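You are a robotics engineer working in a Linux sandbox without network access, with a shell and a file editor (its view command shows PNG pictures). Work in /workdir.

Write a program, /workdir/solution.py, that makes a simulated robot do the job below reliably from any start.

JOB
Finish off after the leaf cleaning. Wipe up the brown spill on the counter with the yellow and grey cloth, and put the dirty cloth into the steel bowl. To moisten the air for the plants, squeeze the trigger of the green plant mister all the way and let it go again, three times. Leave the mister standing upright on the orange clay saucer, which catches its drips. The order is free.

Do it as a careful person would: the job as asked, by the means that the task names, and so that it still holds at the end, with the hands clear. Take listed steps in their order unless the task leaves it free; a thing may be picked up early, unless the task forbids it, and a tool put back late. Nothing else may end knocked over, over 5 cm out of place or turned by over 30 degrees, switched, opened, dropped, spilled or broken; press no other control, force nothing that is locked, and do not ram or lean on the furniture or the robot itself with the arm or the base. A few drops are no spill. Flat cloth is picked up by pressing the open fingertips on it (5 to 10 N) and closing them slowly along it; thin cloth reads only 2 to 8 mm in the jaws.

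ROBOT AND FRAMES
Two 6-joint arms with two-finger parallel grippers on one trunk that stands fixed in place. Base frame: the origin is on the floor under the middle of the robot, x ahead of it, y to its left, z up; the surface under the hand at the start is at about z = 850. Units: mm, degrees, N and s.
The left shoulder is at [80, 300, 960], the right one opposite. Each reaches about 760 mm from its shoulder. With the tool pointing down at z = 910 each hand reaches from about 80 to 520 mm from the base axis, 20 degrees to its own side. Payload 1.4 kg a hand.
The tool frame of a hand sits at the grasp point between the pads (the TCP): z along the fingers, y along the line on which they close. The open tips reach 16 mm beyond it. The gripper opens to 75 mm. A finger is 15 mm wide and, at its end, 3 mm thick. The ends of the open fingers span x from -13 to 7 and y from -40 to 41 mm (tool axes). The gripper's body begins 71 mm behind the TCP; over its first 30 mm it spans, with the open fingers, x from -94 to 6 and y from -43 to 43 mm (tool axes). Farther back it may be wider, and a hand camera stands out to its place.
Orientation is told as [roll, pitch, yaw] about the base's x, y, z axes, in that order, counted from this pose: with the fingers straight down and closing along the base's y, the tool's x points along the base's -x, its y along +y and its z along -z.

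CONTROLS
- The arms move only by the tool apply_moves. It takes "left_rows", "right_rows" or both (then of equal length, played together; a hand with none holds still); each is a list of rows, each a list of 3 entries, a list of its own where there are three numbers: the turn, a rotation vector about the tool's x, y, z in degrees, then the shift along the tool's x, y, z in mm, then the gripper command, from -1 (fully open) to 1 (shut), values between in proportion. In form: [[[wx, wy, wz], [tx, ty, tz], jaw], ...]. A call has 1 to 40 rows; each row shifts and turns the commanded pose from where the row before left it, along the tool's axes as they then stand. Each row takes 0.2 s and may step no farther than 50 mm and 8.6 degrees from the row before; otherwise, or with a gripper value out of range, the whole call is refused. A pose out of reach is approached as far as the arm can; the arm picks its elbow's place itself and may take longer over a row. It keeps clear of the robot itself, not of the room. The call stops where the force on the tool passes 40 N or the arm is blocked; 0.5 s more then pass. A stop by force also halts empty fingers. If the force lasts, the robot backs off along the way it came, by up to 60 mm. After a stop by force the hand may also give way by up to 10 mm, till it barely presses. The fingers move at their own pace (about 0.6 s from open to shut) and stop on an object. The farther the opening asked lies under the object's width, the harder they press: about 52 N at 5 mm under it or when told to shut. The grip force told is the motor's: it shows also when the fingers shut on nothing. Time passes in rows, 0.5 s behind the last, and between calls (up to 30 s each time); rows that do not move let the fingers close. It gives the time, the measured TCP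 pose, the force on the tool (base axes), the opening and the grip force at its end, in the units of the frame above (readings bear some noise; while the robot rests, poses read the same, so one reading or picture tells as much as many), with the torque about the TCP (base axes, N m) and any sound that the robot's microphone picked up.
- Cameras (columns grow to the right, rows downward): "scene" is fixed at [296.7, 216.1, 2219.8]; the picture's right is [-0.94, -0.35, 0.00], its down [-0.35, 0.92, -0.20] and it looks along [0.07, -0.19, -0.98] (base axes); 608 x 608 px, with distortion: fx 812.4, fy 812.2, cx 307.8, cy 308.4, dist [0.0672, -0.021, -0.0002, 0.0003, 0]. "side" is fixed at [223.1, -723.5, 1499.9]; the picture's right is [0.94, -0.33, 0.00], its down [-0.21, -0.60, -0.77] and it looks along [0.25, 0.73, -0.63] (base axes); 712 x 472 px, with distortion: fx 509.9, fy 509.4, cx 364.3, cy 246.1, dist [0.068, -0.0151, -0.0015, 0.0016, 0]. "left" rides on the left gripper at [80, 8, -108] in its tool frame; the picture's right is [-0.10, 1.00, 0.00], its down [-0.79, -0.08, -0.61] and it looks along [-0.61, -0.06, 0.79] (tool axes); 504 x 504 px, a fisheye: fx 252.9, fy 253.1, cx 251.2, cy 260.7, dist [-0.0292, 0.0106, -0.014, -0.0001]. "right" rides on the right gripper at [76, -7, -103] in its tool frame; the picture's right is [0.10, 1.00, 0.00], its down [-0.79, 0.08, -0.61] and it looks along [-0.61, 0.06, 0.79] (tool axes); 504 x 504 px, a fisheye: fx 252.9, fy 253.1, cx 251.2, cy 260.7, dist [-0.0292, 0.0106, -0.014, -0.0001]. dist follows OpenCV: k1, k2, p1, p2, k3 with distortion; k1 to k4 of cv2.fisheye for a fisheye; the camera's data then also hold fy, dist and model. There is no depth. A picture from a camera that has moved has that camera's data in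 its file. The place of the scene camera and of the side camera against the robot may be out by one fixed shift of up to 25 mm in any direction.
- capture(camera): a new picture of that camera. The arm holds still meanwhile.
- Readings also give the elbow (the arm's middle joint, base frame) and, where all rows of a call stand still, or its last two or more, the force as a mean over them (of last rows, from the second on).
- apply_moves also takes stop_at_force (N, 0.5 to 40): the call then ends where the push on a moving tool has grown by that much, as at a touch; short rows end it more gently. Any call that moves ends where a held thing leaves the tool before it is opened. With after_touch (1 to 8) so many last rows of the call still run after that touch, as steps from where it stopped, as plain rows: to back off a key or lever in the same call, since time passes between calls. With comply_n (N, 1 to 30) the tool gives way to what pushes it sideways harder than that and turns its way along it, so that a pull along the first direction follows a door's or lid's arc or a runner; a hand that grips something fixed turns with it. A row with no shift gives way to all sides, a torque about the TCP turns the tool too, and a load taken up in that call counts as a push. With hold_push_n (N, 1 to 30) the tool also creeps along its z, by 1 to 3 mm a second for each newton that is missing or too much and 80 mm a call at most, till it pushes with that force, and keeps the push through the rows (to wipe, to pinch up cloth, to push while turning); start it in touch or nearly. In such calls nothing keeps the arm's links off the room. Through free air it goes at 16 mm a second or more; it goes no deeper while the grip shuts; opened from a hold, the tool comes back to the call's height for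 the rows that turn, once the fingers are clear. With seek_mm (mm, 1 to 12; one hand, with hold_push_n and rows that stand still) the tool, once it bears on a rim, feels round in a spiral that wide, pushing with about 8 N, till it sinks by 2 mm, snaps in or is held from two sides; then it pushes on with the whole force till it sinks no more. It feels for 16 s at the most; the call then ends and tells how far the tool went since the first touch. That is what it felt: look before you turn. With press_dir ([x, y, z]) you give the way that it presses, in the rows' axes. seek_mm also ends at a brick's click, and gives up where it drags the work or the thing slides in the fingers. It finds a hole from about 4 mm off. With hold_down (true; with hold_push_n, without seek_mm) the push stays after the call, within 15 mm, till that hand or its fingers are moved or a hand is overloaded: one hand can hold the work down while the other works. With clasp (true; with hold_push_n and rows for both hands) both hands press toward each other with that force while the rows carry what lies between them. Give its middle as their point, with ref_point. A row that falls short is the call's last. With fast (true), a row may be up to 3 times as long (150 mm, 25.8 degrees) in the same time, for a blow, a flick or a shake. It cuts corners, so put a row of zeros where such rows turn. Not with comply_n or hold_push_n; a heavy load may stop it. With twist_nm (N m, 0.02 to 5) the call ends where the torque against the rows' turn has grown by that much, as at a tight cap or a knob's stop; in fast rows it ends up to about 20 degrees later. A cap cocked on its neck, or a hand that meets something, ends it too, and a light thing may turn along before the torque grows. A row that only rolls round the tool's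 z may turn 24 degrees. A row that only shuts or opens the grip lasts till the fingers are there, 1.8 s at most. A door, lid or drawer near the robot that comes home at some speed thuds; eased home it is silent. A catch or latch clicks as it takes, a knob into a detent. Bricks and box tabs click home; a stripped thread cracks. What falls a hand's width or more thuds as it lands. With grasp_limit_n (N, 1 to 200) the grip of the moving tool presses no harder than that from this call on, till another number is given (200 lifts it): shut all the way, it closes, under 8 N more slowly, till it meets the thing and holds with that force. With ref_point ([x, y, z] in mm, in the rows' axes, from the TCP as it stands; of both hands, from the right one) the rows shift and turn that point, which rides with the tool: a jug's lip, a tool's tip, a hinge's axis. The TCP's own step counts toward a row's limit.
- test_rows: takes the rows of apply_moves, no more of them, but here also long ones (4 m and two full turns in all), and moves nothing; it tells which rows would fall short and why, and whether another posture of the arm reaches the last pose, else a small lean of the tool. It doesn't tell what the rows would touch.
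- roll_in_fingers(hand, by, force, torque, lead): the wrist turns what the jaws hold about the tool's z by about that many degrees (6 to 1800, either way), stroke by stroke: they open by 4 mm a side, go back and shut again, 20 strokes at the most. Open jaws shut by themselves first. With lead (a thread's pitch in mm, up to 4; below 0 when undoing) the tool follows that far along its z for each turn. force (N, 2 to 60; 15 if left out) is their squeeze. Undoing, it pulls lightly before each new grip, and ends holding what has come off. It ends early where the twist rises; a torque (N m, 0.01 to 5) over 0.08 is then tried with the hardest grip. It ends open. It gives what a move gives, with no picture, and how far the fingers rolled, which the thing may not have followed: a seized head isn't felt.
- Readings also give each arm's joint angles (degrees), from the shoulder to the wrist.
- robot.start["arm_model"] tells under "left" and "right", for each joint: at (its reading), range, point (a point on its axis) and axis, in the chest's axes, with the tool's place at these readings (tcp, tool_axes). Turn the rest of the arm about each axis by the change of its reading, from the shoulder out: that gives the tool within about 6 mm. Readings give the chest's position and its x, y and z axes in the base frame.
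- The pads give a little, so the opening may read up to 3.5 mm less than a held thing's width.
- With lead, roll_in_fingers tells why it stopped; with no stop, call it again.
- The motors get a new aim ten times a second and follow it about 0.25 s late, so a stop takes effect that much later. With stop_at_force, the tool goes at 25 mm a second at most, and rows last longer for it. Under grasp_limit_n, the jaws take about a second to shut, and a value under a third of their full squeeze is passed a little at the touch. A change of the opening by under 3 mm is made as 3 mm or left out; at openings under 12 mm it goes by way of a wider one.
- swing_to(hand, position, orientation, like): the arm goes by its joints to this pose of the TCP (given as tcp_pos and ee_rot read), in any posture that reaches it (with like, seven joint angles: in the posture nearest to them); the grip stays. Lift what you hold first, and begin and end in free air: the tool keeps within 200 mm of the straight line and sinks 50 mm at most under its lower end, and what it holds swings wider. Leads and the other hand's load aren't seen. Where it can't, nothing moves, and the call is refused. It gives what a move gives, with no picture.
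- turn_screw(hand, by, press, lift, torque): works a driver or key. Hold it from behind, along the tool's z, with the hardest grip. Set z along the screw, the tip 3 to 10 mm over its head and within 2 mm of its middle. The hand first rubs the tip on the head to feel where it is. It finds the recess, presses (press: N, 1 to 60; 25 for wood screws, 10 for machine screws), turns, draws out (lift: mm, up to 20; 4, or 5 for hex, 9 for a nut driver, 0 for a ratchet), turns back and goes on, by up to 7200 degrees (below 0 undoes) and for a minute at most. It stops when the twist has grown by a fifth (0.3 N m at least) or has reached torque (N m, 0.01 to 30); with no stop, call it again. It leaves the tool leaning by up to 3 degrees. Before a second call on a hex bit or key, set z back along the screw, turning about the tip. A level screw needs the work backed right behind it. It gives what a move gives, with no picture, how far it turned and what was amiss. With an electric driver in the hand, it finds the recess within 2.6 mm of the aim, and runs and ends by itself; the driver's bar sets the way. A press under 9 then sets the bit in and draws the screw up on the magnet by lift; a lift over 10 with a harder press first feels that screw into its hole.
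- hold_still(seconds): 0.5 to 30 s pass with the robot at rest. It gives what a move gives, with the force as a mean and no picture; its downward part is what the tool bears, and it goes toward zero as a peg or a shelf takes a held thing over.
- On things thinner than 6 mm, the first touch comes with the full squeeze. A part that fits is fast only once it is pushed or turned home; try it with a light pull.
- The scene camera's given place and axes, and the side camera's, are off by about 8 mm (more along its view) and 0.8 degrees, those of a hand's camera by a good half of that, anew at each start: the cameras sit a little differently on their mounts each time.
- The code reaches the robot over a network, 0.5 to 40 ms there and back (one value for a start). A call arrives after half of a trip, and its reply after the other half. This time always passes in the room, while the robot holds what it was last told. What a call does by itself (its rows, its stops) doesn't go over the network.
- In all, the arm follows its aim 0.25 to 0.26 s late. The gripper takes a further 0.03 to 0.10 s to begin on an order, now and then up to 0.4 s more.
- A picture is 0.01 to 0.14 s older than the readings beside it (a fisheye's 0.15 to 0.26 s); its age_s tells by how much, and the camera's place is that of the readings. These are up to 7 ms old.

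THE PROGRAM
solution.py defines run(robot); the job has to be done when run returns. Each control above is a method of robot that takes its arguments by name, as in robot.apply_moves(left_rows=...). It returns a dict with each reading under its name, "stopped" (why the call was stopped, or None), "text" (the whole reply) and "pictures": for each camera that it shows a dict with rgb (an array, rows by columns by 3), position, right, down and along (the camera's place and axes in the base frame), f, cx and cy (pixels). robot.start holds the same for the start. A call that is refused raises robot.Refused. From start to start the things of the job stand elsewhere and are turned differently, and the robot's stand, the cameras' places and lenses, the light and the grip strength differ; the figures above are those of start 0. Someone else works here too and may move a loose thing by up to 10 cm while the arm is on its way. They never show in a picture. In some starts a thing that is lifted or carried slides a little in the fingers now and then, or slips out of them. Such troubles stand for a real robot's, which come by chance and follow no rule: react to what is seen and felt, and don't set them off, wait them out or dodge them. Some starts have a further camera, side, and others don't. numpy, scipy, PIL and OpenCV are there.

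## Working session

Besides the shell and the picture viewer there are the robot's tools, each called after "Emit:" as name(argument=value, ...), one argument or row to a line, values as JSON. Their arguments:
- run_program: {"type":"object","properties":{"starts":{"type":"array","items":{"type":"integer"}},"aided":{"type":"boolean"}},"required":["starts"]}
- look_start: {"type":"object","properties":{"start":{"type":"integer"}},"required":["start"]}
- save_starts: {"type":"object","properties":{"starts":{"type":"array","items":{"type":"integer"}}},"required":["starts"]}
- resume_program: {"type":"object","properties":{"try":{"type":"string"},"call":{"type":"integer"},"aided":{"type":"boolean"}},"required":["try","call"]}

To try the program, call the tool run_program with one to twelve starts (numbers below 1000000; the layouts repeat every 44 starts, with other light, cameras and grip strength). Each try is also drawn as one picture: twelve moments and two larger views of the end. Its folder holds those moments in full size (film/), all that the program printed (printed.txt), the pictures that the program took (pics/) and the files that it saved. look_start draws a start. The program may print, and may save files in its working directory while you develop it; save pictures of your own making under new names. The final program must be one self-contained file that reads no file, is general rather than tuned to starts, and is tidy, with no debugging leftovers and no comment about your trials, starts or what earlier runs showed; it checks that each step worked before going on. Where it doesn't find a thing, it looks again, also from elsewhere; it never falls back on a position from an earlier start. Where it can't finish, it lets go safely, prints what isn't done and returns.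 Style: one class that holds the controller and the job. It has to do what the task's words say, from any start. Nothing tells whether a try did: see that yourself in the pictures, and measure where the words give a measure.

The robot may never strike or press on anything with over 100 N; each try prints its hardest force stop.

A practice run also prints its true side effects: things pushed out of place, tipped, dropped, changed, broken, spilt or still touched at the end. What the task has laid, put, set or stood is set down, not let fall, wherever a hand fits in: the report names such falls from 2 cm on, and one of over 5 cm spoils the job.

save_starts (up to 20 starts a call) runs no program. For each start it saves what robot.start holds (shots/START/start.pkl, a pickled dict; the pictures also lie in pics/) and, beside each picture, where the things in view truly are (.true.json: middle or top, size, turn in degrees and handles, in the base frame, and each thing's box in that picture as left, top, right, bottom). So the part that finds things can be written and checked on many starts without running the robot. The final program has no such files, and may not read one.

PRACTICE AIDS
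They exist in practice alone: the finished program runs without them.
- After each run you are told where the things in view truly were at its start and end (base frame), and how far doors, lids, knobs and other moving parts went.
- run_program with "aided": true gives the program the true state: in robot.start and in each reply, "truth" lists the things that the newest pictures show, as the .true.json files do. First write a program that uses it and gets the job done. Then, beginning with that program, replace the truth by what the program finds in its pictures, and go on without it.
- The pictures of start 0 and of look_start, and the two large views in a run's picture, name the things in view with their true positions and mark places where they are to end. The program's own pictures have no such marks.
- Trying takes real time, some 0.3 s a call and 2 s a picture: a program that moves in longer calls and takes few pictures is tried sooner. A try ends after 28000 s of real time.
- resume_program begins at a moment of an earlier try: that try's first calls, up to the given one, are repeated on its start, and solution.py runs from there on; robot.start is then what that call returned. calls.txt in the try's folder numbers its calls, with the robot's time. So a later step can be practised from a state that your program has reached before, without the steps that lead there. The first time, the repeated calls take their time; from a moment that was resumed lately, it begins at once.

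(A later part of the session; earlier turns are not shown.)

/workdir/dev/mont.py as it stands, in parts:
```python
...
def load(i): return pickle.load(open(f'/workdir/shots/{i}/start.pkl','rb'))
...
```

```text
truly, at the end (base frame, mm): microfibre cloth middle [446.0, -174.0, 885.0], its own corners [[364.0, -180.0, 866.0], [407.0, -221.0, 867.0], [402.0, -117.0, 868.0], [379.0, -130.0, 857.0]], 21% lying open; steel mixing bowl middle [421.0, -158.0, 912.0], turned -89.0 degrees; trigger of the mister middle [712.0, -45.0, 1038.0], turned to -0.0 degrees (shut 0.0, open 20.0); plant mister middle [706.0, -83.0, 939.0], turned -100.0 degrees; plant saucer middle [722.0, -90.0, 864.0], turned 154.0 degrees; mid-height leaf at the front of the middle plant middle [543.0, 501.0, 1011.0], turned to 0.0 degrees (shut 0.0, open 55.0); dark leaf of the left plant middle [501.0, 613.0, 1040.0], turned to 0.8 degrees (shut 0.0, open 55.0); largest low leaf at the front of the middle plant middle [560.0, 536.0, 988.0], turned to 0.0 degrees (shut 0.0, open 55.0); wilted leaf middle [608.0, 470.0, 975.0], turned -90.0 degrees; long leaf of the back plant middle [630.0, 330.0, 1054.0], turned to 0.4 degrees (shut 0.0, open 55.0); low leaf at the front right of the left plant middle [380.0, 659.0, 952.0], turned to 0.5 degrees (shut 0.0, open 55.0); high leaf at the front of the middle plant middle [569.0, 571.0, 1029.0], turned to 0.1 degrees (shut 0.0, open 55.0); mid-height leaf at the front right of the middle p middle [624.0, 460.0, 1004.0], turned to 0.3 degrees (shut 0.0, open 55.0); stalk of the mid-height leaf at the front of the m middle [595.0, 529.0, 1003.0], turned to 0.1 degrees (shut 0.0, open -45.0); stalk of the largest low leaf at the front of the  middle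 [602.0, 538.0, 979.0], turned to 0.0 degrees (shut 0.0, open -45.0); high leaf at the front right of the middle plant middle [635.0, 505.0, 1031.0], turned to 0.0 degrees (shut 0.0, open 55.0)
truly, parts that move: trigger of the mister turns from 0 (shut) to 20 (open) degrees: -0 at the start, -0 to 20 on the way, -0 at the end; mid-height leaf at the front of the middle plant turns from 0 (shut) to 55 (open) degrees: 0 at the start, 0 to 0 on the way, 0 at the end; long leaf of the back plant turns from 0 (shut) to 55 (open) degrees: 0.4 at the start, 0.4 to 0.4 on the way, 0.4 at the end; mid-height leaf at the front right of the middle p turns from 0 (shut) to 55 (open) degrees: 0.3 at the start, 0.3 to 0.3 on the way, 0.3 at the end; largest low leaf at the front of the middle plant turns from 0 (shut) to 55 (open) degrees: 0 at the start, 0 to 0 on the way, 0 at the end; stalk of the mid-height leaf at the front of the m turns from 0 (shut) to -45 (open) degrees: 0.1 at the start, 0.1 to 0.1 on the way, 0.1 at the end; stalk of the largest low leaf at the front of the  turns from 0 (shut) to -45 (open) degrees: 0 at the start, 0 to 0 on the way, 0 at the end; stalk of the mid-height leaf at the front right of turns from 0 (shut) to -45 (open) degrees: 0 at the start, 0 to 0 on the way, 0 at the end
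calls 220 t 256.1 cpu 25 clicks 3 stops [] reach [] heard []

start 9: the program ran to its end; ended at 196 s after 157 calls; force stops 0; side effects: none; picture: runs/019_start9/film.png
truly, at the start (base frame, mm): microfibre cloth middle [457.0, 190.0, 856.0], its own corners [[582.0, 112.0, 853.0], [598.0, 179.0, 858.0], [346.0, 129.0, 859.0], [323.0, 117.0, 854.0]], 57% lying open; steel mixing bowl middle [452.0, -197.0, 912.0], turned 82.0 degrees; trigger of the mister middle [660.0, 79.0, 1030.0], turned to -0.0 degrees (shut 0.0, open 20.0); plant mister middle [660.0, 40.0, 931.0], turned -90.0 degrees; plant saucer middle [804.0, -106.0, 864.0], turned 9.0 degrees; mid-height leaf at the front of the middle plant middle [543.0, 451.0, 1011.0], turned to 0.0 degrees (shut 0.0, open 55.0); wilted leaf middle [608.0, 420.0, 975.0], turned -90.0 degrees; largest low leaf at the front of the middle plant middle [560.0, 486.0, 988.0], turned to 0.0 degrees (shut 0.0, open 55.0); mid-height leaf at the front right of the middle p middle [624.0, 410.0, 1004.0], turned to 0.3 degrees (shut 0.0, open 55.0); long leaf of the back plant middle [630.0, 280.0, 1054.0], turned to 0.4 degrees (shut 0.0, open 55.0); stalk of the mid-height leaf at the front of the m middle [595.0, 479.0, 1003.0], turned to 0.1 degrees (shut 0.0, open -45.0); stalk of the largest low leaf at the front of the  middle [602.0, 488.0, 979.0], turned to 0.0 degrees (shut 0.0, open -45.0); second largest low leaf at the front of the middle middle [578.0, 513.0, 982.0], turned to -0.0 degrees (shut 0.0, open 55.0); smallest low leaf at the front of the middle plant middle [621.0, 470.0, 984.0], turned to 0.0 degrees (shut 0.0, open 55.0); stalk of the mid-height leaf at the front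 right of middle [635.0, 451.0, 989.0], turned to 0.0 degrees (shut 0.0, open -45.0); stalk of the smallest low leaf at the front of the middle [631.0, 478.0, 973.0], turned to -0.0 degrees (shut 0.0, open 45.0)
truly, at the end (base frame, mm): microfibre cloth middle [531.0, -141.0, 884.0], its own corners [[480.0, -185.0, 857.0], [512.0, -154.0, 856.0], [471.0, -88.0, 875.0], [454.0, -128.0, 867.0]], 18% lying open; steel mixing bowl middle [514.0, -145.0, 912.0], turned 81.0 degrees; trigger of the mister middle [785.0, -72.0, 1038.0], turned to -0.0 degrees (shut 0.0, open 20.0); plant mister middle [793.0, -110.0, 939.0], turned -77.0 degrees; plant saucer middle [804.0, -106.0, 864.0], turned 10.0 degrees; mid-height leaf at the front of the middle plant middle [543.0, 451.0, 1011.0], turned to 0.0 degrees (shut 0.0, open 55.0); dark leaf of the left plant middle [501.0, 563.0, 1040.0], turned to 0.8 degrees (shut 0.0, open 55.0); low leaf at the front right of the left plant middle [380.0, 609.0, 952.0], turned to 0.5 degrees (shut 0.0, open 55.0); mid-height leaf at the front right of the left pla middle [439.0, 631.0, 1027.0], turned to 0.0 degrees (shut 0.0, open 55.0); wilted leaf middle [608.0, 420.0, 975.0], turned -90.0 degrees; high leaf at the front of the middle plant middle [569.0, 521.0, 1029.0], turned to 0.1 degrees (shut 0.0, open 55.0); stalk of the mid-height leaf at the front of the m middle [595.0, 479.0, 1003.0], turned to 0.1 degrees (shut 0.0, open -45.0); second largest low leaf at the front of the middle middle [578.0, 513.0, 982.0], turned to -0.0 degrees (shut 0.0, open 55.0); mid-height leaf at the front right of the middle p middle [624.0, 410.0, 1004.0], turned to 0.3 degrees (shut 0.0, open 55.0); smaller high leaf at the front of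 the left plant middle [386.0, 683.0, 1077.0], turned to 0.1 degrees (shut 0.0, open 55.0); long leaf of the back plant middle [630.0, 280.0, 1054.0], turned to 0.4 degrees (shut 0.0, open 55.0)
truly, parts that move: trigger of the mister turns from 0 (shut) to 20 (open) degrees: -0 at the start, -0 to 20 on the way, -0 at the end; mid-height leaf at the front of the middle plant turns from 0 (shut) to 55 (open) degrees: 0 at the start, 0 to 0 on the way, 0 at the end; largest low leaf at the front of the middle plant turns from 0 (shut) to 55 (open) degrees: 0 at the start, 0 to 0 on the way, 0 at the end; mid-height leaf at the front right of the middle p turns from 0 (shut) to 55 (open) degrees: 0.3 at the start, 0.3 to 0.3 on the way, 0.3 at the end; long leaf of the back plant turns from 0 (shut) to 55 (open) degrees: 0.4 at the start, 0.4 to 0.4 on the way, 0.4 at the end; stalk of the mid-height leaf at the front of the m turns from 0 (shut) to -45 (open) degrees: 0.1 at the start, 0.1 to 0.1 on the way, 0.1 at the end; stalk of the largest low leaf at the front of the  turns from 0 (shut) to -45 (open) degrees: 0 at the start, 0 to 0 on the way, 0 at the end; second largest low leaf at the front of the middle turns from 0 (shut) to 55 (open) degrees: -0 at the start, -0 to -0 on the way, -0 at the end
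calls 157 t 195.1 cpu 16 clicks 3 stops [(88, 'stopped in row 1 (right hand):'), (144, 'stopped in row 8 (right hand):')] reach [] heard []

start 18: the program ran to its end; ended at 203 s after 161 calls; force stops 0; side effects: none; picture: runs/019_start18/film.png
truly, at the start (base frame, mm): microfibre cloth middle [457.0, 90.0, 856.0], its own corners [[582.0, 12.0, 853.0], [598.0, 79.0, 858.0], [346.0, 29.0, 859.0], [323.0, 17.0, 854.0]], 57% lying open; steel mixing bowl middle [477.0, -295.0, 912.0], turned -87.0 degrees; trigger of the mister middle [660.0, -21.0, 1030.0], turned to -0.0 degrees (shut 0.0, open 20.0); plant mister middle [660.0, -60.0, 931.0], turned -90.0 degrees; plant saucer middle [830.0, -190.0, 864.0], turned -109.0 degrees; low leaf at the front right of the left plant middle [380.0, 509.0, 952.0], turned to 0.5 degrees (shut 0.0, open 55.0); mid-height leaf at the front of the middle plant middle [543.0, 351.0, 1011.0], turned to 0.0 degrees (shut 0.0, open 55.0); dark leaf of the left plant middle [501.0, 463.0, 1040.0], turned to 0.8 degrees (shut 0.0, open 55.0); mid-height leaf at the front right of the left pla middle [439.0, 531.0, 1027.0], turned to 0.0 degrees (shut 0.0, open 55.0); largest low leaf at the front of the middle plant middle [560.0, 386.0, 988.0], turned to 0.0 degrees (shut 0.0, open 55.0); wilted leaf middle [608.0, 320.0, 975.0], turned -90.0 degrees; smaller high leaf at the front of the left plant middle [386.0, 583.0, 1077.0], turned to 0.1 degrees (shut 0.0, open 55.0); second largest low leaf at the front of the middle middle [578.0, 413.0, 982.0], turned to -0.0 degrees (shut 0.0, open 55.0); stalk of the mid-height leaf at the front of the m middle [595.0, 379.0, 1003.0], turned to 0.1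 degrees (shut 0.0, open -45.0); stalk of the largest low leaf at the front of the  middle [602.0, 388.0, 979.0], turned to 0.0 degrees (shut 0.0, open -45.0); stalk of the low leaf at the front right of the le middle [472.0, 564.0, 985.0], turned to 0.2 degrees (shut 0.0, open -45.0)
truly, at the end (base frame, mm): microfibre cloth middle [464.0, -288.0, 883.0], its own corners [[422.0, -291.0, 860.0], [447.0, -311.0, 857.0], [468.0, -226.0, 875.0], [447.0, -255.0, 858.0]], 18% lying open; steel mixing bowl middle [477.0, -295.0, 912.0], turned -87.0 degrees; trigger of the mister middle [798.0, -154.0, 1038.0], turned to -0.0 degrees (shut 0.0, open 20.0); plant mister middle [810.0, -192.0, 939.0], turned -72.0 degrees; plant saucer middle [830.0, -190.0, 864.0], turned -109.0 degrees; low leaf at the front right of the left plant middle [380.0, 509.0, 952.0], turned to 0.5 degrees (shut 0.0, open 55.0); mid-height leaf at the front right of the left pla middle [439.0, 531.0, 1027.0], turned to 0.0 degrees (shut 0.0, open 55.0); dark leaf of the left plant middle [501.0, 463.0, 1040.0], turned to 0.8 degrees (shut 0.0, open 55.0); mid-height leaf at the front of the middle plant middle [543.0, 351.0, 1011.0], turned to 0.0 degrees (shut 0.0, open 55.0); largest low leaf at the front of the middle plant middle [560.0, 386.0, 988.0], turned to 0.0 degrees (shut 0.0, open 55.0); second largest low leaf at the front of the middle middle [578.0, 413.0, 982.0], turned to -0.0 degrees (shut 0.0, open 55.0); wilted leaf middle [608.0, 320.0, 975.0], turned -90.0 degrees; smallest low leaf at the front of the middle plant middle [621.0, 370.0, 984.0], turned to 0.0 degrees (shut 0.0, open 55.0); mid-height leaf at the front right of the middle p middle [624.0, 310.0, 1004.0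], turned to 0.3 degrees (shut 0.0, open 55.0); high leaf at the front right of the middle plant middle [635.0, 355.0, 1031.0], turned to 0.0 degrees (shut 0.0, open 55.0); long leaf of the back plant middle [630.0, 180.0, 1054.0], turned to 0.4 degrees (shut 0.0, open 55.0)
truly, parts that move: trigger of the mister turns from 0 (shut) to 20 (open) degrees: -0 at the start, -0 to 20 on the way, -0 at the end; low leaf at the front right of the left plant turns from 0 (shut) to 55 (open) degrees: 0.5 at the start, 0.5 to 0.5 on the way, 0.5 at the end; mid-height leaf at the front of the middle plant turns from 0 (shut) to 55 (open) degrees: 0 at the start, 0 to 0 on the way, 0 at the end; dark leaf of the left plant turns from 0 (shut) to 55 (open) degrees: 0.8 at the start, 0.8 to 0.8 on the way, 0.8 at the end; mid-height leaf at the front right of the left pla turns from 0 (shut) to 55 (open) degrees: 0 at the start, 0 to 0 on the way, 0 at the end; largest low leaf at the front of the middle plant turns from 0 (shut) to 55 (open) degrees: 0 at the start, 0 to 0 on the way, 0 at the end; smaller high leaf at the front of the left plant turns from 0 (shut) to 55 (open) degrees: 0.1 at the start, 0.1 to 0.1 on the way, 0.1 at the end; second largest low leaf at the front of the middle turns from 0 (shut) to 55 (open) degrees: -0 at the start, -0 to -0 on the way, -0 at the end
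calls 161 t 202.4 cpu 12 clicks 3 stops [] reach [] heard []

start 27: the program ran to its end; ended at 201 s after 164 calls; force stops 0; side effects: none; picture: runs/019_start27/film.png
truly, at the start (base frame, mm): microfibre cloth middle [457.0, 140.0, 856.0], its own corners [[582.0, 62.0, 853.0], [598.0, 129.0, 858.0], [346.0, 79.0, 859.0], [323.0, 67.0, 854.0]], 57% lying open; steel mixing bowl middle [471.0, -267.0, 912.0], turned 91.0 degrees; trigger of the mister middle [660.0, 29.0, 1030.0], turned to -0.0 degrees (shut 0.0, open 20.0); plant mister middle [660.0, -10.0, 931.0], turned -90.0 degrees; plant saucer middle [827.0, -197.0, 864.0], turned 159.0 degrees; mid-height leaf at the front of the middle plant middle [543.0, 401.0, 1011.0], turned to 0.0 degrees (shut 0.0, open 55.0); low leaf at the front right of the left plant middle [380.0, 559.0, 952.0], turned to 0.5 degrees (shut 0.0, open 55.0); dark leaf of the left plant middle [501.0, 513.0, 1040.0], turned to 0.8 degrees (shut 0.0, open 55.0); largest low leaf at the front of the middle plant middle [560.0, 436.0, 988.0], turned to 0.0 degrees (shut 0.0, open 55.0); wilted leaf middle [608.0, 370.0, 975.0], turned -90.0 degrees; mid-height leaf at the front right of the left pla middle [439.0, 581.0, 1027.0], turned to 0.0 degrees (shut 0.0, open 55.0); high leaf at the front of the middle plant middle [569.0, 471.0, 1029.0], turned to 0.1 degrees (shut 0.0, open 55.0); stalk of the mid-height leaf at the front of the m middle [595.0, 429.0, 1003.0], turned to 0.1 degrees (shut 0.0, open -45.0); second largest low leaf at the front of the middle middle [578.0, 463.0, 982.0], turned to -0.0 degrees (shut 0.0, open 55.0); mid-height leaf at the front right of the middle p middle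 [624.0, 360.0, 1004.0], turned to 0.3 degrees (shut 0.0, open 55.0); stalk of the largest low leaf at the front of the  middle [602.0, 438.0, 979.0], turned to 0.0 degrees (shut 0.0, open -45.0)
truly, at the end (base frame, mm): microfibre cloth middle [468.0, -263.0, 883.0], its own corners [[458.0, -337.0, 876.0], [458.0, -301.0, 861.0], [426.0, -201.0, 890.0], [430.0, -274.0, 856.0]], 18% lying open; steel mixing bowl middle [479.0, -268.0, 912.0], turned 99.0 degrees; trigger of the mister middle [811.0, -164.0, 1038.0], turned to -0.0 degrees (shut 0.0, open 20.0); plant mister middle [817.0, -203.0, 939.0], turned -81.0 degrees; plant saucer middle [827.0, -197.0, 864.0], turned 159.0 degrees; low leaf at the front right of the left plant middle [380.0, 559.0, 952.0], turned to 0.5 degrees (shut 0.0, open 55.0); dark leaf of the left plant middle [501.0, 513.0, 1040.0], turned to 0.8 degrees (shut 0.0, open 55.0); mid-height leaf at the front of the middle plant middle [543.0, 401.0, 1011.0], turned to 0.0 degrees (shut 0.0, open 55.0); mid-height leaf at the front right of the left pla middle [439.0, 581.0, 1027.0], turned to 0.0 degrees (shut 0.0, open 55.0); smaller high leaf at the front of the left plant middle [386.0, 633.0, 1077.0], turned to 0.1 degrees (shut 0.0, open 55.0); largest low leaf at the front of the middle plant middle [560.0, 436.0, 988.0], turned to 0.0 degrees (shut 0.0, open 55.0); high leaf at the front of the middle plant middle [569.0, 471.0, 1029.0], turned to 0.1 degrees (shut 0.0, open 55.0); wilted leaf middle [608.0, 370.0, 975.0], turned -90.0 degrees; stalk of the mid-height leaf at the front of the m middle [595.0, 429.0, 1003.0], turned to 0.1 degrees (shut 0.0, open -45.0); stalk of the largest low leaf at the front of the  middle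 [602.0, 438.0, 979.0], turned to 0.0 degrees (shut 0.0, open -45.0); stalk of the high leaf at the front of the middle  middle [609.0, 454.0, 1004.0], turned to 0.0 degrees (shut 0.0, open -45.0)
truly, parts that move: trigger of the mister turns from 0 (shut) to 20 (open) degrees: -0 at the start, -0 to 20 on the way, -0 at the end; mid-height leaf at the front of the middle plant turns from 0 (shut) to 55 (open) degrees: 0 at the start, 0 to 0 on the way, 0 at the end; low leaf at the front right of the left plant turns from 0 (shut) to 55 (open) degrees: 0.5 at the start, 0.5 to 0.5 on the way, 0.5 at the end; dark leaf of the left plant turns from 0 (shut) to 55 (open) degrees: 0.8 at the start, 0.8 to 0.8 on the way, 0.8 at the end; largest low leaf at the front of the middle plant turns from 0 (shut) to 55 (open) degrees: 0 at the start, 0 to 0 on the way, 0 at the end; mid-height leaf at the front right of the left pla turns from 0 (shut) to 55 (open) degrees: 0 at the start, 0 to 0 on the way, 0 at the end; high leaf at the front of the middle plant turns from 0 (shut) to 55 (open) degrees: 0.1 at the start, 0.1 to 0.1 on the way, 0.1 at the end; stalk of the mid-height leaf at the front of the m turns from 0 (shut) to -45 (open) degrees: 0.1 at the start, 0.1 to 0.1 on the way, 0.1 at the end
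calls 164 t 200.7 cpu 17 clicks 3 stops [] reach [] heard []

start 37: the program ran to its end; ended at 211 s after 164 calls; force stops 0; side effects: none; picture: runs/019_start37/film.png
truly, at the start (base frame, mm): microfibre cloth middle [457.0, 140.0, 856.0], its own corners [[582.0, 62.0, 853.0], [598.0, 129.0, 858.0], [346.0, 79.0, 859.0], [323.0, 67.0, 854.0]], 57% lying open; steel mixing bowl middle [513.0, -261.0, 912.0], turned -14.0 degrees; trigger of the mister middle [660.0, 29.0, 1030.0], turned to -0.0 degrees (shut 0.0, open 20.0); plant mister middle [660.0, -10.0, 931.0], turned -90.0 degrees; plant saucer middle [778.0, -254.0, 864.0], turned 84.0 degrees; mid-height leaf at the front of the middle plant middle [543.0, 401.0, 1011.0], turned to 0.0 degrees (shut 0.0, open 55.0); wilted leaf middle [608.0, 370.0, 975.0], turned -90.0 degrees; largest low leaf at the front of the middle plant middle [560.0, 436.0, 988.0], turned to 0.0 degrees (shut 0.0, open 55.0); second largest low leaf at the front of the middle middle [578.0, 463.0, 982.0], turned to -0.0 degrees (shut 0.0, open 55.0); mid-height leaf at the front right of the middle p middle [624.0, 360.0, 1004.0], turned to 0.3 degrees (shut 0.0, open 55.0); stalk of the mid-height leaf at the front of the m middle [595.0, 429.0, 1003.0], turned to 0.1 degrees (shut 0.0, open -45.0); stalk of the largest low leaf at the front of the  middle [602.0, 438.0, 979.0], turned to 0.0 degrees (shut 0.0, open -45.0); low leaf at the front right of the left plant middle [380.0, 559.0, 952.0], turned to 0.5 degrees (shut 0.0, open 55.0); smallest low leaf at the front of the middle plant middle [621.0, 420.0, 984.0], turned to 0.0 degrees (shut 0.0, open 55.0); stalk of the second largest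 low leaf at the front  middle [611.0, 451.0, 977.0], turned to -0.0 degrees (shut 0.0, open -45.0); stalk of the mid-height leaf at the front right of middle [635.0, 401.0, 989.0], turned to 0.0 degrees (shut 0.0, open -45.0)
truly, at the end (base frame, mm): microfibre cloth middle [507.0, -263.0, 883.0], its own corners [[455.0, -303.0, 876.0], [509.0, -318.0, 860.0], [463.0, -259.0, 862.0], [472.0, -283.0, 857.0]], 17% lying open; steel mixing bowl middle [513.0, -261.0, 912.0], turned -14.0 degrees; trigger of the mister middle [745.0, -222.0, 1038.0], turned to -0.0 degrees (shut 0.0, open 20.0); plant mister middle [772.0, -250.0, 939.0], turned -46.0 degrees; plant saucer middle [778.0, -254.0, 864.0], turned 84.0 degrees; low leaf at the front right of the left plant middle [380.0, 559.0, 952.0], turned to 0.5 degrees (shut 0.0, open 55.0); dark leaf of the left plant middle [501.0, 513.0, 1040.0], turned to 0.8 degrees (shut 0.0, open 55.0); mid-height leaf at the front of the middle plant middle [543.0, 401.0, 1011.0], turned to 0.0 degrees (shut 0.0, open 55.0); smaller high leaf at the front of the left plant middle [386.0, 633.0, 1077.0], turned to 0.1 degrees (shut 0.0, open 55.0); largest low leaf at the front of the middle plant middle [560.0, 436.0, 988.0], turned to 0.0 degrees (shut 0.0, open 55.0); high leaf at the front of the middle plant middle [569.0, 471.0, 1029.0], turned to 0.1 degrees (shut 0.0, open 55.0); second largest low leaf at the front of the middle middle [578.0, 463.0, 982.0], turned to -0.0 degrees (shut 0.0, open 55.0); wilted leaf middle [608.0, 370.0, 975.0], turned -90.0 degrees; stalk of the mid-height leaf at the front of the m middle [595.0, 429.0, 1003.0], turned to 0.1 degrees (shut 0.0, open -45.0); larger high leaf at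 the front of the left plant middle [472.0, 638.0, 1076.0], turned to 0.3 degrees (shut 0.0, open 55.0); stalk of the largest low leaf at the front of the  middle [602.0, 438.0, 979.0], turned to 0.0 degrees (shut 0.0, open -45.0)
truly, parts that move: trigger of the mister turns from 0 (shut) to 20 (open) degrees: -0 at the start, -0 to 20 on the way, -0 at the end; mid-height leaf at the front of the middle plant turns from 0 (shut) to 55 (open) degrees: 0 at the start, 0 to 0 on the way, 0 at the end; largest low leaf at the front of the middle plant turns from 0 (shut) to 55 (open) degrees: 0 at the start, 0 to 0 on the way, 0 at the end; second largest low leaf at the front of the middle turns from 0 (shut) to 55 (open) degrees: -0 at the start, -0 to -0 on the way, -0 at the end; mid-height leaf at the front right of the middle p turns from 0 (shut) to 55 (open) degrees: 0.3 at the start, 0.3 to 0.3 on the way, 0.3 at the end; stalk of the mid-height leaf at the front of the m turns from 0 (shut) to -45 (open) degrees: 0.1 at the start, 0.1 to 0.1 on the way, 0.1 at the end; stalk of the largest low leaf at the front of the  turns from 0 (shut) to -45 (open) degrees: 0 at the start, 0 to 0 on the way, 0 at the end; low leaf at the front right of the left plant turns from 0 (shut) to 55 (open) degrees: 0.5 at the start, 0.5 to 0.5 on the way, 0.5 at the end
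calls 164 t 210.2 cpu 16 clicks 3 stops [] reach [] heard []

start 23: the program ran to its end; ended at 215 s after 170 calls; force stops 0; side effects: none; picture: runs/019_start23/film.png
truly, at the start (base frame, mm): microfibre cloth middle [457.0, 140.0, 856.0], its own corners [[582.0, 62.0, 853.0], [598.0, 129.0, 858.0], [346.0, 79.0, 859.0], [323.0, 67.0, 854.0]], 57% lying open; steel mixing bowl middle [487.0, -277.0, 912.0], turned -178.0 degrees; trigger of the mister middle [660.0, 29.0, 1030.0], turned to -0.0 degrees (shut 0.0, open 20.0); plant mister middle [660.0, -10.0, 931.0], turned -90.0 degrees; plant saucer middle [739.0, -268.0, 864.0], turned -117.0 degrees; mid-height leaf at the front of the middle plant middle [543.0, 401.0, 1011.0], turned to 0.0 degrees (shut 0.0, open 55.0); low leaf at the front right of the left plant middle [380.0, 559.0, 952.0], turned to 0.5 degrees (shut 0.0, open 55.0); dark leaf of the left plant middle [501.0, 513.0, 1040.0], turned to 0.8 degrees (shut 0.0, open 55.0); largest low leaf at the front of the middle plant middle [560.0, 436.0, 988.0], turned to 0.0 degrees (shut 0.0, open 55.0); wilted leaf middle [608.0, 370.0, 975.0], turned -90.0 degrees; mid-height leaf at the front right of the left pla middle [439.0, 581.0, 1027.0], turned to 0.0 degrees (shut 0.0, open 55.0); high leaf at the front of the middle plant middle [569.0, 471.0, 1029.0], turned to 0.1 degrees (shut 0.0, open 55.0); stalk of the mid-height leaf at the front of the m middle [595.0, 429.0, 1003.0], turned to 0.1 degrees (shut 0.0, open -45.0); second largest low leaf at the front of the middle middle [578.0, 463.0, 982.0], turned to -0.0 degrees (shut 0.0, open 55.0); mid-height leaf at the front right of the middle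 p middle [624.0, 360.0, 1004.0], turned to 0.3 degrees (shut 0.0, open 55.0); stalk of the largest low leaf at the front of the  middle [602.0, 438.0, 979.0], turned to 0.0 degrees (shut 0.0, open -45.0)
truly, at the end (base frame, mm): microfibre cloth middle [466.0, -268.0, 888.0], its own corners [[431.0, -323.0, 876.0], [478.0, -321.0, 858.0], [422.0, -251.0, 874.0], [425.0, -265.0, 867.0]], 16% lying open; steel mixing bowl middle [487.0, -277.0, 912.0], turned -178.0 degrees; trigger of the mister middle [751.0, -225.0, 1038.0], turned to -0.0 degrees (shut 0.0, open 20.0); plant mister middle [728.0, -257.0, 939.0], turned -126.0 degrees; plant saucer middle [739.0, -268.0, 864.0], turned -117.0 degrees; low leaf at the front right of the left plant middle [380.0, 559.0, 952.0], turned to 0.5 degrees (shut 0.0, open 55.0); dark leaf of the left plant middle [501.0, 513.0, 1040.0], turned to 0.8 degrees (shut 0.0, open 55.0); mid-height leaf at the front of the middle plant middle [543.0, 401.0, 1011.0], turned to 0.0 degrees (shut 0.0, open 55.0); mid-height leaf at the front right of the left pla middle [439.0, 581.0, 1027.0], turned to 0.0 degrees (shut 0.0, open 55.0); high leaf at the front of the middle plant middle [569.0, 471.0, 1029.0], turned to 0.1 degrees (shut 0.0, open 55.0); second largest low leaf at the front of the middle middle [578.0, 463.0, 982.0], turned to -0.0 degrees (shut 0.0, open 55.0); wilted leaf middle [608.0, 370.0, 975.0], turned -90.0 degrees; stalk of the mid-height leaf at the front of the m middle [595.0, 429.0, 1003.0], turned to 0.1 degrees (shut 0.0, open -45.0); stalk of the low leaf at the front right of the le middle [472.0, 614.0, 985.0], turned to 0.2 degrees (shut 0.0, open -45.0); larger high leaf at the front of the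 left plant middle [472.0, 638.0, 1076.0], turned to 0.3 degrees (shut 0.0, open 55.0); stalk of the largest low leaf at the front of the  middle [602.0, 438.0, 979.0], turned to 0.0 degrees (shut 0.0, open -45.0)
truly, parts that move: trigger of the mister turns from 0 (shut) to 20 (open) degrees: -0 at the start, -0 to 20 on the way, -0 at the end; mid-height leaf at the front of the middle plant turns from 0 (shut) to 55 (open) degrees: 0 at the start, 0 to 0 on the way, 0 at the end; low leaf at the front right of the left plant turns from 0 (shut) to 55 (open) degrees: 0.5 at the start, 0.5 to 0.5 on the way, 0.5 at the end; dark leaf of the left plant turns from 0 (shut) to 55 (open) degrees: 0.8 at the start, 0.8 to 0.8 on the way, 0.8 at the end; largest low leaf at the front of the middle plant turns from 0 (shut) to 55 (open) degrees: 0 at the start, 0 to 0 on the way, 0 at the end; mid-height leaf at the front right of the left pla turns from 0 (shut) to 55 (open) degrees: 0 at the start, 0 to 0 on the way, 0 at the end; high leaf at the front of the middle plant turns from 0 (shut) to 55 (open) degrees: 0.1 at the start, 0.1 to 0.1 on the way, 0.1 at the end; stalk of the mid-height leaf at the front of the m turns from 0 (shut) to -45 (open) degrees: 0.1 at the start, 0.1 to 0.1 on the way, 0.1 at the end
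calls 170 t 214.4 cpu 19 clicks 3 stops [] reach [] heard []
```

```bash
cd /workdir && cat > dev/sm.py <<'E'
import pickle,sys,glob,re,os,numpy as np
# sm.py RUN : events of each start (things nudged, mister tilts, stops)
for d in sorted(glob.glob('/workdir/runs/%s*'%sys.argv[1])):
    if not os.path.exists(d+'/log.pkl'): print(d,'no log'); continue
    L=pickle.load(open(d+'/log.pkl','rb')); N=open(d+'/notes.txt').read().split('\n')
    marks=[(int(l.split()[0][1:]),l.split()[1]) for l in N if re.match(r'#\d+ (?!fit)',l)]
    nxt=lambda i:next((n for k,n in marks if k>=i),'')
    print(os.path.basename(d),'calls',len(L),'approaches',sum(n=='approach_mister' for _,n in marks),'lifts',sum(n=='lift_mister' for _,n in marks),'pinches',sum(n=='pinch_cloth' for _,n in marks))
    last={}
    for i,(k,kw,r) in enumerate(L,1):
        if r.get('stopped'): print('   #%d'%i,nxt(i),r['stopped'][:150])
        for l in r.get('text','').split('\n'):
            if (l.startswith('heard') and 'click' not in l) or 'out of reach' in l: print('   #%d'%i,nxt(i),l[:120])
        for t in r.get('truth',[]):
            n=t['name']
            if n in('steel mixing bowl','plant saucer'):
                c=np.r_[t['centre'],t['yaw']]
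                if n in last and (np.linalg.norm((c-last[n])[:3])>2.5 or abs((c[3]-last[n][3]+180)%360-180)>2.5): print('   #%d'%i,nxt(i),n[-6:],last[n],'->',c,t['tilt'])
                last[n]=c
            if n=='plant mister' and t['tilt']>15 and last.get(n)!=t['tilt']: print('   #%d'%i,nxt(i),'mister tilt',t['tilt'],t['centre']); last[n]=t['tilt']
E
python dev/sm.py 019
```

```text
019_start0 calls 220 approaches 4 lifts 1 pinches 2
   #213 cloth_in_bowl g bowl [ 418. -163.  912.  -82.] -> [ 426. -165.  917.  -82.] 7
   #215 cloth_in_bowl g bowl [ 426. -165.  917.  -82.] -> [ 429. -161.  918.  -89.] 8
   #217 cloth_in_bowl g bowl [ 429. -161.  918.  -89.] -> [ 421. -158.  912.  -89.] 0
019_start18 calls 161 approaches 2 lifts 1 pinches 2
019_start23 calls 170 approaches 2 lifts 1 pinches 2
019_start27 calls 164 approaches 2 lifts 1 pinches 2
   #159 cloth_in_bowl g bowl [ 471. -267.  912.   91.] -> [ 479. -268.  913.  100.] 0
019_start36 calls 203 approaches 3 lifts 2 pinches 2
019_start37 calls 164 approaches 2 lifts 1 pinches 2
019_start41 calls 218 approaches 3 lifts 2 pinches 2
   #142 carry_way mister tilt 16 [799.0, -185.0, 1002.0]
   #156 let_go_mister g bowl [ 526. -190.  913.  -92.] -> [ 529. -194.  916.  -92.] 5
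   #162 let_go_mister g bowl [ 528. -194.  916.  -92.] -> [ 526. -207.  912. -107.] 0
   #211 cloth_in_bowl g bowl [ 526. -207.  912. -107.] -> [ 534. -205.  917. -106.] 7
   #213 cloth_in_bowl g bowl [ 534. -205.  918. -106.] -> [ 529. -207.  912. -105.] 0
019_start9 calls 157 approaches 2 lifts 1 pinches 2
   #88 let_go_mister stopped in row 1 (right hand): the arm was blocked; the commanded pose is now the measured one
   #101 on_saucer g bowl [ 452. -197.  912.   82.] -> [ 449. -198.  912.   82.] 0
   #132 pinch_cloth g bowl [ 449. -198.  912.   82.] -> [ 514. -145.  912.   81.] 0
   #144 pinch_cloth stopped in row 8 (right hand): the held thing left the tool; the commanded pose is now the measured one
```

```bash
cd /workdir && python dev/lg.py 019_start9 84 101 | cut -c1-200; sed -n '/^#7[0-9]/,$p' runs/019_start9/notes.txt | cut -c1-230
```

```text
84 hold_still {'seconds': 0.5} ([794.0, -109.0, 987.0], 6)
85 capture {'camera': 'right'} ([794.0, -109.0, 987.0], 6)
86 capture {'camera': 'scene'} ([794.0, -109.0, 987.0], 6)
87 r 2 sum [-10.9  -3.  -11.1] pos [774.8, -122.1, 1047.8] [158.9, -88.3, -144.5] F [14.2, 4.0, -3.2] op 28.5 elb [296.1, -242.1, 1101.3]
88 r 1 sum [-7.5 -1.  -0.3] pos [771.6, -123.2, 1031.1] [18.6, -88.3, -4.4] F [1.2, 0.2, -1.3] op 28.5 elb [296.0, -242.0, 1101.7]
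     stopped in row 1 (right hand): the arm was blocked; the commanded pose is now the measured one
89 hold_still {'seconds': 0.5} ([776.0, -116.0, 948.0], 0)
90 capture {'camera': 'right'} ([776.0, -116.0, 948.0], 0)
91 capture {'camera': 'scene'} ([776.0, -116.0, 948.0], 0)
92 r 2 sum [9.2 0.2 2. ] pos [774.7, -120.9, 1023.6] [168.2, -87.1, -154.0] F [1.6, -0.2, 1.8] op 28.5 elb [299.2, -241.0, 1096.9]
93 r 3 sum [-19.8  -1.7   1.9] pos [775.0, -123.5, 1025.1] [165.6, -87.0, -151.6] F [-7.5, -1.8, -4.1] op 28.5 elb [298.1, -242.1, 1097.0]
94 r 13 sum [83.6  2.3 -8.4] pos [775.3, -123.1, 1020.9] [171.1, -85.8, -157.0] F [-7.2, -1.4, 4.0] op 28.5 elb [299.0, -241.0, 1096.0]
95 r 1 sum [-7.5 -2.5 -0.2] pos [775.3, -122.6, 1021.8] [171.1, -85.7, -157.0] F [0.5, 0.8, 2.8] op 28.5 elb [299.0, -241.0, 1096.0]
96 r 1 sum [0. 0. 0.] pos [775.3, -122.6, 1021.7] [171.2, -85.6, -157.1] F [0.0, 0.5, 3.6] op 28.5 elb [299.0, -241.0, 1096.0]
97 r 6 sum [0. 0. 0.] pos [774.7, -122.9, 1009.4] [167.9, -86.8, -153.7] F [-3.9, 0.2, 2.2] op 46.4 elb [300.1, -240.8, 1094.2]
98 hold_still {'seconds': 0.5} ([794.0, -110.0, 939.0], 0)
99 capture {'camera': 'right'} ([794.0, -110.0, 939.0], 0)
100 r 11 sum [-83.7   1.3 -49.1] pos [727.4, -132.4, 1062.7] [71.8, -89.2, -57.4] F [-1.6, -0.1, -4.2] op 46.4 elb [253.8, -251.9, 1153.0]
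101 r 25 sum [ 124.  -376.7 -350.6] pos [262.0, -468.2, 1091.6] [-4.0, -48.0, -36.9] F [-0.3, 2.3, -5.0] op 46.4 elb [-33.9, -228.2, 1185.0]
#70 fit 13 r 0.99 foot [696.5  52.1 849.6] rot [ 1.6 -2.5  3.1] edge [  2.1   0.5 167. ] op 46.1 true [662.0, 49.0, 931.0] yaw -89.0 tilt 0 trig -0.0
#70 enclose_mister right -> True
#73 fit 14 r 1.00 foot [694.1  54.7 850.8] rot [ 0.8 -1.8  4.3] edge [ -0.    0.9 166.4] op 28.5 true [662.0, 50.0, 931.0] yaw -89.0 tilt 1 trig -0.0
#76 lift_mister right -> True
#78 fit 15 r 1.00 foot [694.3  55.5 893.5] rot [ 0.8 -2.   4.1] edge [  0.    0.5 166.6] op 28.5 true [663.0, 50.0, 971.0] yaw -89.0 tilt 1 trig -0.0
   head 0.82 [-1.3 -1.1  0. ]
   stances [(17, array([14., 11.,  6.]))]
#79 carry_way right -> (30.8 (14.1 11 6) ([ 698.7   32.  1043. ]/[-0.8 93.1  2.5] [ 740.4  -33.2 1043. ]/[ 0.3 93.1  1.5] [ 741.3  -34.4 1043. ]/[ 0.8 93.1  1.1] [ 807.6 -113.4 1045.6]/[-10.2  86.5  11.9]))
   shifts [2. 1. 0.]
   shifts [2. 1. 0.]
#85 fit 16 r 0.98 foot [ 830.3 -108.4  912.1] rot [ 1.4 -9.2 15.1] edge [  0.    0.5 166.6] op 28.5 true [794.0, -109.0, 987.0] yaw -78.0 tilt 6 trig -0.0
   head 0.74 [10.9  4.6  0. ]
   stances [(18, array([ 4., 11.,  6.])), (11, array([-6., 11.,  6.])), (10, array([34., 11.,  6.]))]
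   #88 stopped in row 1 (right hand): the arm was blocked; the commanded pose is now the measured one ['stopped in row 1 (right hand): the arm was blocked; the commanded pose is now the measured one']
#90 fit 17 r 0.98 foot [ 815.4 -111.6  870.4] rot [ 0.5 -2.9 16. ] edge [  0.    0.9 166.7] op 28.5 true [776.0, -116.0, 948.0] yaw -77.0 tilt 0 trig -0.0
   head 0.76 [-2.6 -2.1  0. ]
   stances [(17, array([ 4., 11.,  6.])), (8, array([-6., 11.,  6.])), (6, array([34., 11.,  6.]))]
   too high by [-0.1 -1.1 -0.4]
#99 fit 18 r 1.00 foot [ 829.8 -108.9  860.4] rot [-0.1 -3.6 15.7] edge [ -2.4  16.1 156. ] op 46.4 true [794.0, -110.0, 939.0] yaw -77.0 tilt 0 trig -0.0
#100 let_go_mister right -> None
#102 on_saucer -> True
#102 attempt -> None
#103 plan_wipe left -> (20.0 35 -90 [465.  136.2 870. ])
   shifts [0. 0. 0.]
   shifts [0. 0. 0.]
   cloth by hand [12.4 10.6  0. ] 4228 26.120034211595748 35 -82.18926056215864
   pressed [-1.2  2.3 -2. ] [497.9 212.2 862. ] [2.9, 1.5, 9.2]
   pinched 9.0 [ 3.5  1.1 -2.7]
#113 pinch_cloth left -> [497.9 212.2 862. ]/[ 99.  113.5 -31.2]
#115 plan_wipe left -> (20.0 35 -90 [465.  136.2 870. ])
#117 plan_wipe left -> (20.0 35 -90 [465.  136.2 870. ])
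#119 plan_wipe left -> (20.0 35 -90 [465.  136.2 870. ])
#122 spill_left -> (0.0 0.0)
#122 hand_over_place left -> [463.1 123.3 850. ]
#128 attempt -> None
#129 cloth_in_bowl -> False
   shifts [0. 0. 0.]
   shifts [84.  0.  0.]
   shifts [1. 0. 0.]
   shifts [1. 0. 0.]
   cloth by hand [-18.1  10.9   0. ] 4751 20.52758430511282 35 71.37714859366471
   pressed [-4.6 -3.7 -1.8] [444.7 147.8 867.7] [2.2, 2.4, 11.2]
   #144 stopped in row 8 (right hand): the held thing left the tool; the commanded pose is now the measured one ['stopped in row 8 (right hand): the held thing left the tool; the commanded pose is now the measured ']
   pinched 25.0 [0.9 2.4 3.5]
#144 pinch_cloth right -> [444.7 147.8 867.7]/[-87.1 121.2  27.4]
#147 bowl_way right -> (23.6 ([ 540.4 -145.4 1160. ]/[-17.5 108.9  12.2] [ 578.4 -132.9 1050. ]/[-21.9 136.6   8.4] [ 578.4 -132.9  980. ]/[-24.7 154.2   5.3] [ 578.4 -132.9  888. ]/[-24.7 154.2   5.3]))
#149 bowl_way right -> (22.6 ([ 541.8 -146.4 1160. ]/[-17.3 109.   12.1] [ 570.3 -137.1 1050. ]/[-21.7 136.6   8.3] [ 570.3 -137.1  980. ]/[-24.5 154.3   5.2] [ 570.3 -137.1  900. ]/[-24.5 154.3   5.2]))
#156 cloth_in_bowl -> True
#156 attempt -> None
#156 attempt -> None
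#157 on_saucer -> True
#157 attempt -> None
```

```bash
cd /workdir && python dev/lg.py 019_start9 138 157 | cut -c1-200; python dev/lg.py 019_start0 208 219 | cut -c1-200; tail -8 runs/019_start0/notes.txt | cut -c1-250;  python dev/lg.py 019_start27 154 163 | cut -c1-200
```

```text
138 hold_still {'seconds': 0.5} ([793.0, -110.0, 939.0], 0)
139 capture {'camera': 'right'} ([793.0, -110.0, 939.0], 0)
140 r 3 sum [23.6 20.2 43. ] pos [407.6, 137.4, 888.7] [3.0, -32.8, 69.4] F [6.7, 5.4, 1.0] op 74.9 elb [206.8, -133.0, 1129.0]
141 r 1 sum [-13.4  -3.1  -9.7] pos [410.8, 140.2, 902.5] [1.3, -34.8, 70.7] F [2.2, 2.0, -1.7] op 74.9 elb [203.0, -136.0, 1135.0]
142 r 9 sum [45.3  5.9 39.6] pos [407.9, 137.3, 880.4] [0.5, -33.7, 71.1] F [2.6, 2.0, 6.9] op 74.9 elb [201.9, -135.0, 1135.1]
143 r 4 sum [23.6  3.1 13.6] pos [407.7, 137.1, 878.6] [0.9, -33.7, 71.0] F [2.2, 2.4, 11.2] op 74.9 elb [203.0, -134.8, 1134.8]
144 r 14 sum [0. 0. 0.] pos [413.2, 143.2, 883.9] [0.4, -36.2, 71.5] F [1.6, 1.3, 1.9] op 25.0 elb [203.1, -136.0, 1136.1]
     stopped in row 8 (right hand): the held thing left the tool; the commanded pose is now the measured one
145 r 4 sum [-23.9   0.7 -35.5] pos [408.5, 138.7, 922.2] [0.7, -34.3, 71.0] F [2.0, 0.0, 0.5] op 12.8 elb [201.1, -137.1, 1137.1]
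146 r 14 sum [-204.5   -0.7 -148.1] pos [411.8, 145.6, 1157.9] [1.1, -72.6, 71.0] F [-0.6, 0.5, -3.1] op 12.8 elb [146.9, -213.2, 1203.0]
147 capture {'camera': 'scene'} ([793.0, -110.0, 939.0], 0)
148 r 18 sum [  51.8 -264.6 -129.6] pos [508.7, -142.5, 1162.2] [-3.1, -67.5, 23.2] F [2.6, 1.2, 0.2] op 12.2 elb [87.0, -291.2, 1224.0]
149 capture {'camera': 'scene'} ([793.0, -110.0, 939.0], 0)
150 r 16 sum [152.    0.6 217.2] pos [538.3, -141.8, 909.5] [-0.3, -23.5, 18.9] F [5.9, 1.9, 2.5] op 12.2 elb [246.0, -238.0, 1156.1]
151 r 1 sum [-1.1  2.1 -0.9] pos [537.5, -141.0, 909.2] [-0.6, -23.4, 19.4] F [-2.6, -0.4, -0.5] op 12.2 elb [245.9, -237.1, 1157.1]
152 r 5 sum [0. 0. 0.] pos [536.5, -142.5, 911.0] [-0.8, -23.0, 19.4] F [-5.1, -0.9, -0.7] op 49.9 elb [245.9, -238.0, 1156.8]
153 r 1 sum [ 1.  -0.3  2.3] pos [537.2, -142.7, 909.8] [-0.8, -23.1, 19.2] F [0.1, -0.3, 0.6] op 49.9 elb [246.0, -238.0, 1156.0]
154 r 8 sum [ -70.3   -2.  -141.2] pos [537.1, -143.4, 1059.0] [-0.9, -40.7, 18.8] F [2.6, 1.8, 0.3] op 49.9 elb [189.9, -256.9, 1197.0]
155 r 17 sum [ 138.8 -347.7 -163. ] pos [260.2, -465.0, 1103.4] [-2.2, -50.8, -38.6] F [1.5, 1.5, 2.7] op 49.9 elb [-40.1, -223.0, 1179.8]
156 capture {'camera': 'scene'} ([793.0, -110.0, 939.0], 0)
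157 capture {'camera': 'scene'} ([793.0, -110.0, 939.0], 0)
208 r 9 sum [-70.2  -8.5 -67.4] pos [410.8, 128.1, 915.8] [0.6, -34.3, 80.4] F [8.8, 9.1, 1.9] op 10.4 elb [207.0, -140.9, 1136.2]
209 r 14 sum [-209.5   -0.7 -150.3] pos [413.1, 130.4, 1170.1] [2.1, -73.9, 78.6] F [-3.2, -2.0, -5.1] op 10.2 elb [157.1, -216.0, 1200.9]
210 capture {'camera': 'scene'} ([706.0, -83.0, 939.0], 0)
211 r 18 sum [  59.6 -228.8 -184.1] pos [468.4, -171.9, 1174.6] [-0.5, -69.3, 19.1] F [2.5, 2.5, 1.1] op 10.0 elb [40.9, -306.0, 1221.0]
212 capture {'camera': 'scene'} ([706.0, -83.0, 939.0], 0)
213 r 17 sum [148.9  -0.3 211.2] pos [470.9, -178.0, 914.5] [0.4, -1.4, 17.3] F [0.9, -0.4, 2.8] op 10.0 elb [266.0, -239.0, 1138.1]
214 r 1 sum [-3.4  2.4 -9.8] pos [471.3, -177.3, 914.8] [0.4, -1.4, 17.7] F [2.6, 0.6, 1.0] op 10.0 elb [266.9, -238.1, 1137.1]
215 r 5 sum [0. 0. 0.] pos [470.2, -177.0, 915.8] [0.5, -1.2, 17.5] F [3.2, -0.4, 2.0] op 49.6 elb [266.9, -238.1, 1137.1]
216 r 1 sum [-0.7 -1.3 -1.4] pos [470.6, -177.4, 915.8] [0.5, -1.3, 17.3] F [0.7, 1.1, 0.6] op 49.6 elb [267.0, -238.9, 1136.9]
217 r 9 sum [ -38.8   -0.3 -146.8] pos [470.9, -180.2, 1068.9] [-0.2, -41.6, 16.4] F [4.2, 1.3, 3.7] op 49.6 elb [113.0, -283.9, 1221.9]
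218 r 13 sum [  93.1 -305.9 -124.2] pos [259.3, -470.3, 1101.2] [-0.6, -49.8, -39.9] F [1.5, 0.1, 0.6] op 49.6 elb [-32.9, -221.9, 1183.0]
219 capture {'camera': 'scene'} ([706.0, -83.0, 939.0], 0)
#207 pinch_cloth right -> [380.3 141.3 859.1]/[-97.3 114.7  30.7]
#210 bowl_way right -> (28.5 ([ 436.8 -167.5 1160. ]/[-15.9 109.1  11.1] [ 436.8 -167.5 1050. ]/[-19.9 136.8   7.6] [ 436.8 -167.5  980. ]/[-23.8 163.4   3.1] [ 436.8 -167.5  888. ]/[  25.9 -178.1   -0. ]))
#212 bowl_way right -> (28.5 ([ 437.1 -169.6 1160. ]/[-15.6 109.2  10.9] [ 437.1 -169.6 1050. ]/[-19.6 136.8   7.5] [ 437.1 -169.6  980. ]/[-23.4 163.5   3.1] [ 437.1 -169.6  888. ]/[  25.5 -178.2   -0. ]))
#219 cloth_in_bowl -> True
#219 attempt -> None
#219 attempt -> None
#220 on_saucer -> True
#220 attempt -> None
154 capture {'camera': 'scene'} ([817.0, -203.0, 939.0], 0)
155 r 18 sum [  65.  -212.3 -190.9] pos [489.5, -249.0, 1149.6] [-0.9, -69.5, 9.2] F [-1.2, -1.9, -4.4] op 10.8 elb [37.0, -302.0, 1220.0]
156 capture {'camera': 'scene'} ([817.0, -203.0, 939.0], 0)
157 r 16 sum [146.2   0.4 208.2] pos [491.6, -254.7, 890.4] [0.5, -1.4, 7.5] F [-11.5, -1.4, 0.6] op 10.8 elb [278.9, -277.0, 1132.9]
158 r 1 sum [ -4.1   1.7 -10.1] pos [492.2, -254.7, 892.4] [0.7, -1.6, 8.6] F [-7.6, -1.7, -1.7] op 10.8 elb [278.9, -277.0, 1132.9]
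159 r 5 sum [0. 0. 0.] pos [491.2, -255.5, 893.7] [0.3, -1.3, 8.0] F [-1.3, 0.0, 0.4] op 50.1 elb [278.9, -277.0, 1132.9]
160 r 1 sum [0.2 0.6 3.9] pos [491.3, -255.3, 892.2] [0.5, -1.4, 7.9] F [2.3, 1.0, 2.3] op 50.1 elb [278.1, -277.0, 1132.9]
161 r 9 sum [ -35.4   -2.9 -147.6] pos [487.7, -258.3, 1038.7] [-0.2, -41.8, 5.8] F [-1.4, 1.4, -1.8] op 50.4 elb [111.1, -295.0, 1222.0]
162 r 13 sum [  95.5 -255.4 -130.6] pos [263.2, -469.9, 1073.6] [-0.6, -50.7, -39.8] F [2.8, 0.0, -0.2] op 50.4 elb [-40.9, -217.0, 1176.0]
163 capture {'camera': 'scene'} ([817.0, -203.0, 939.0], 0)
```

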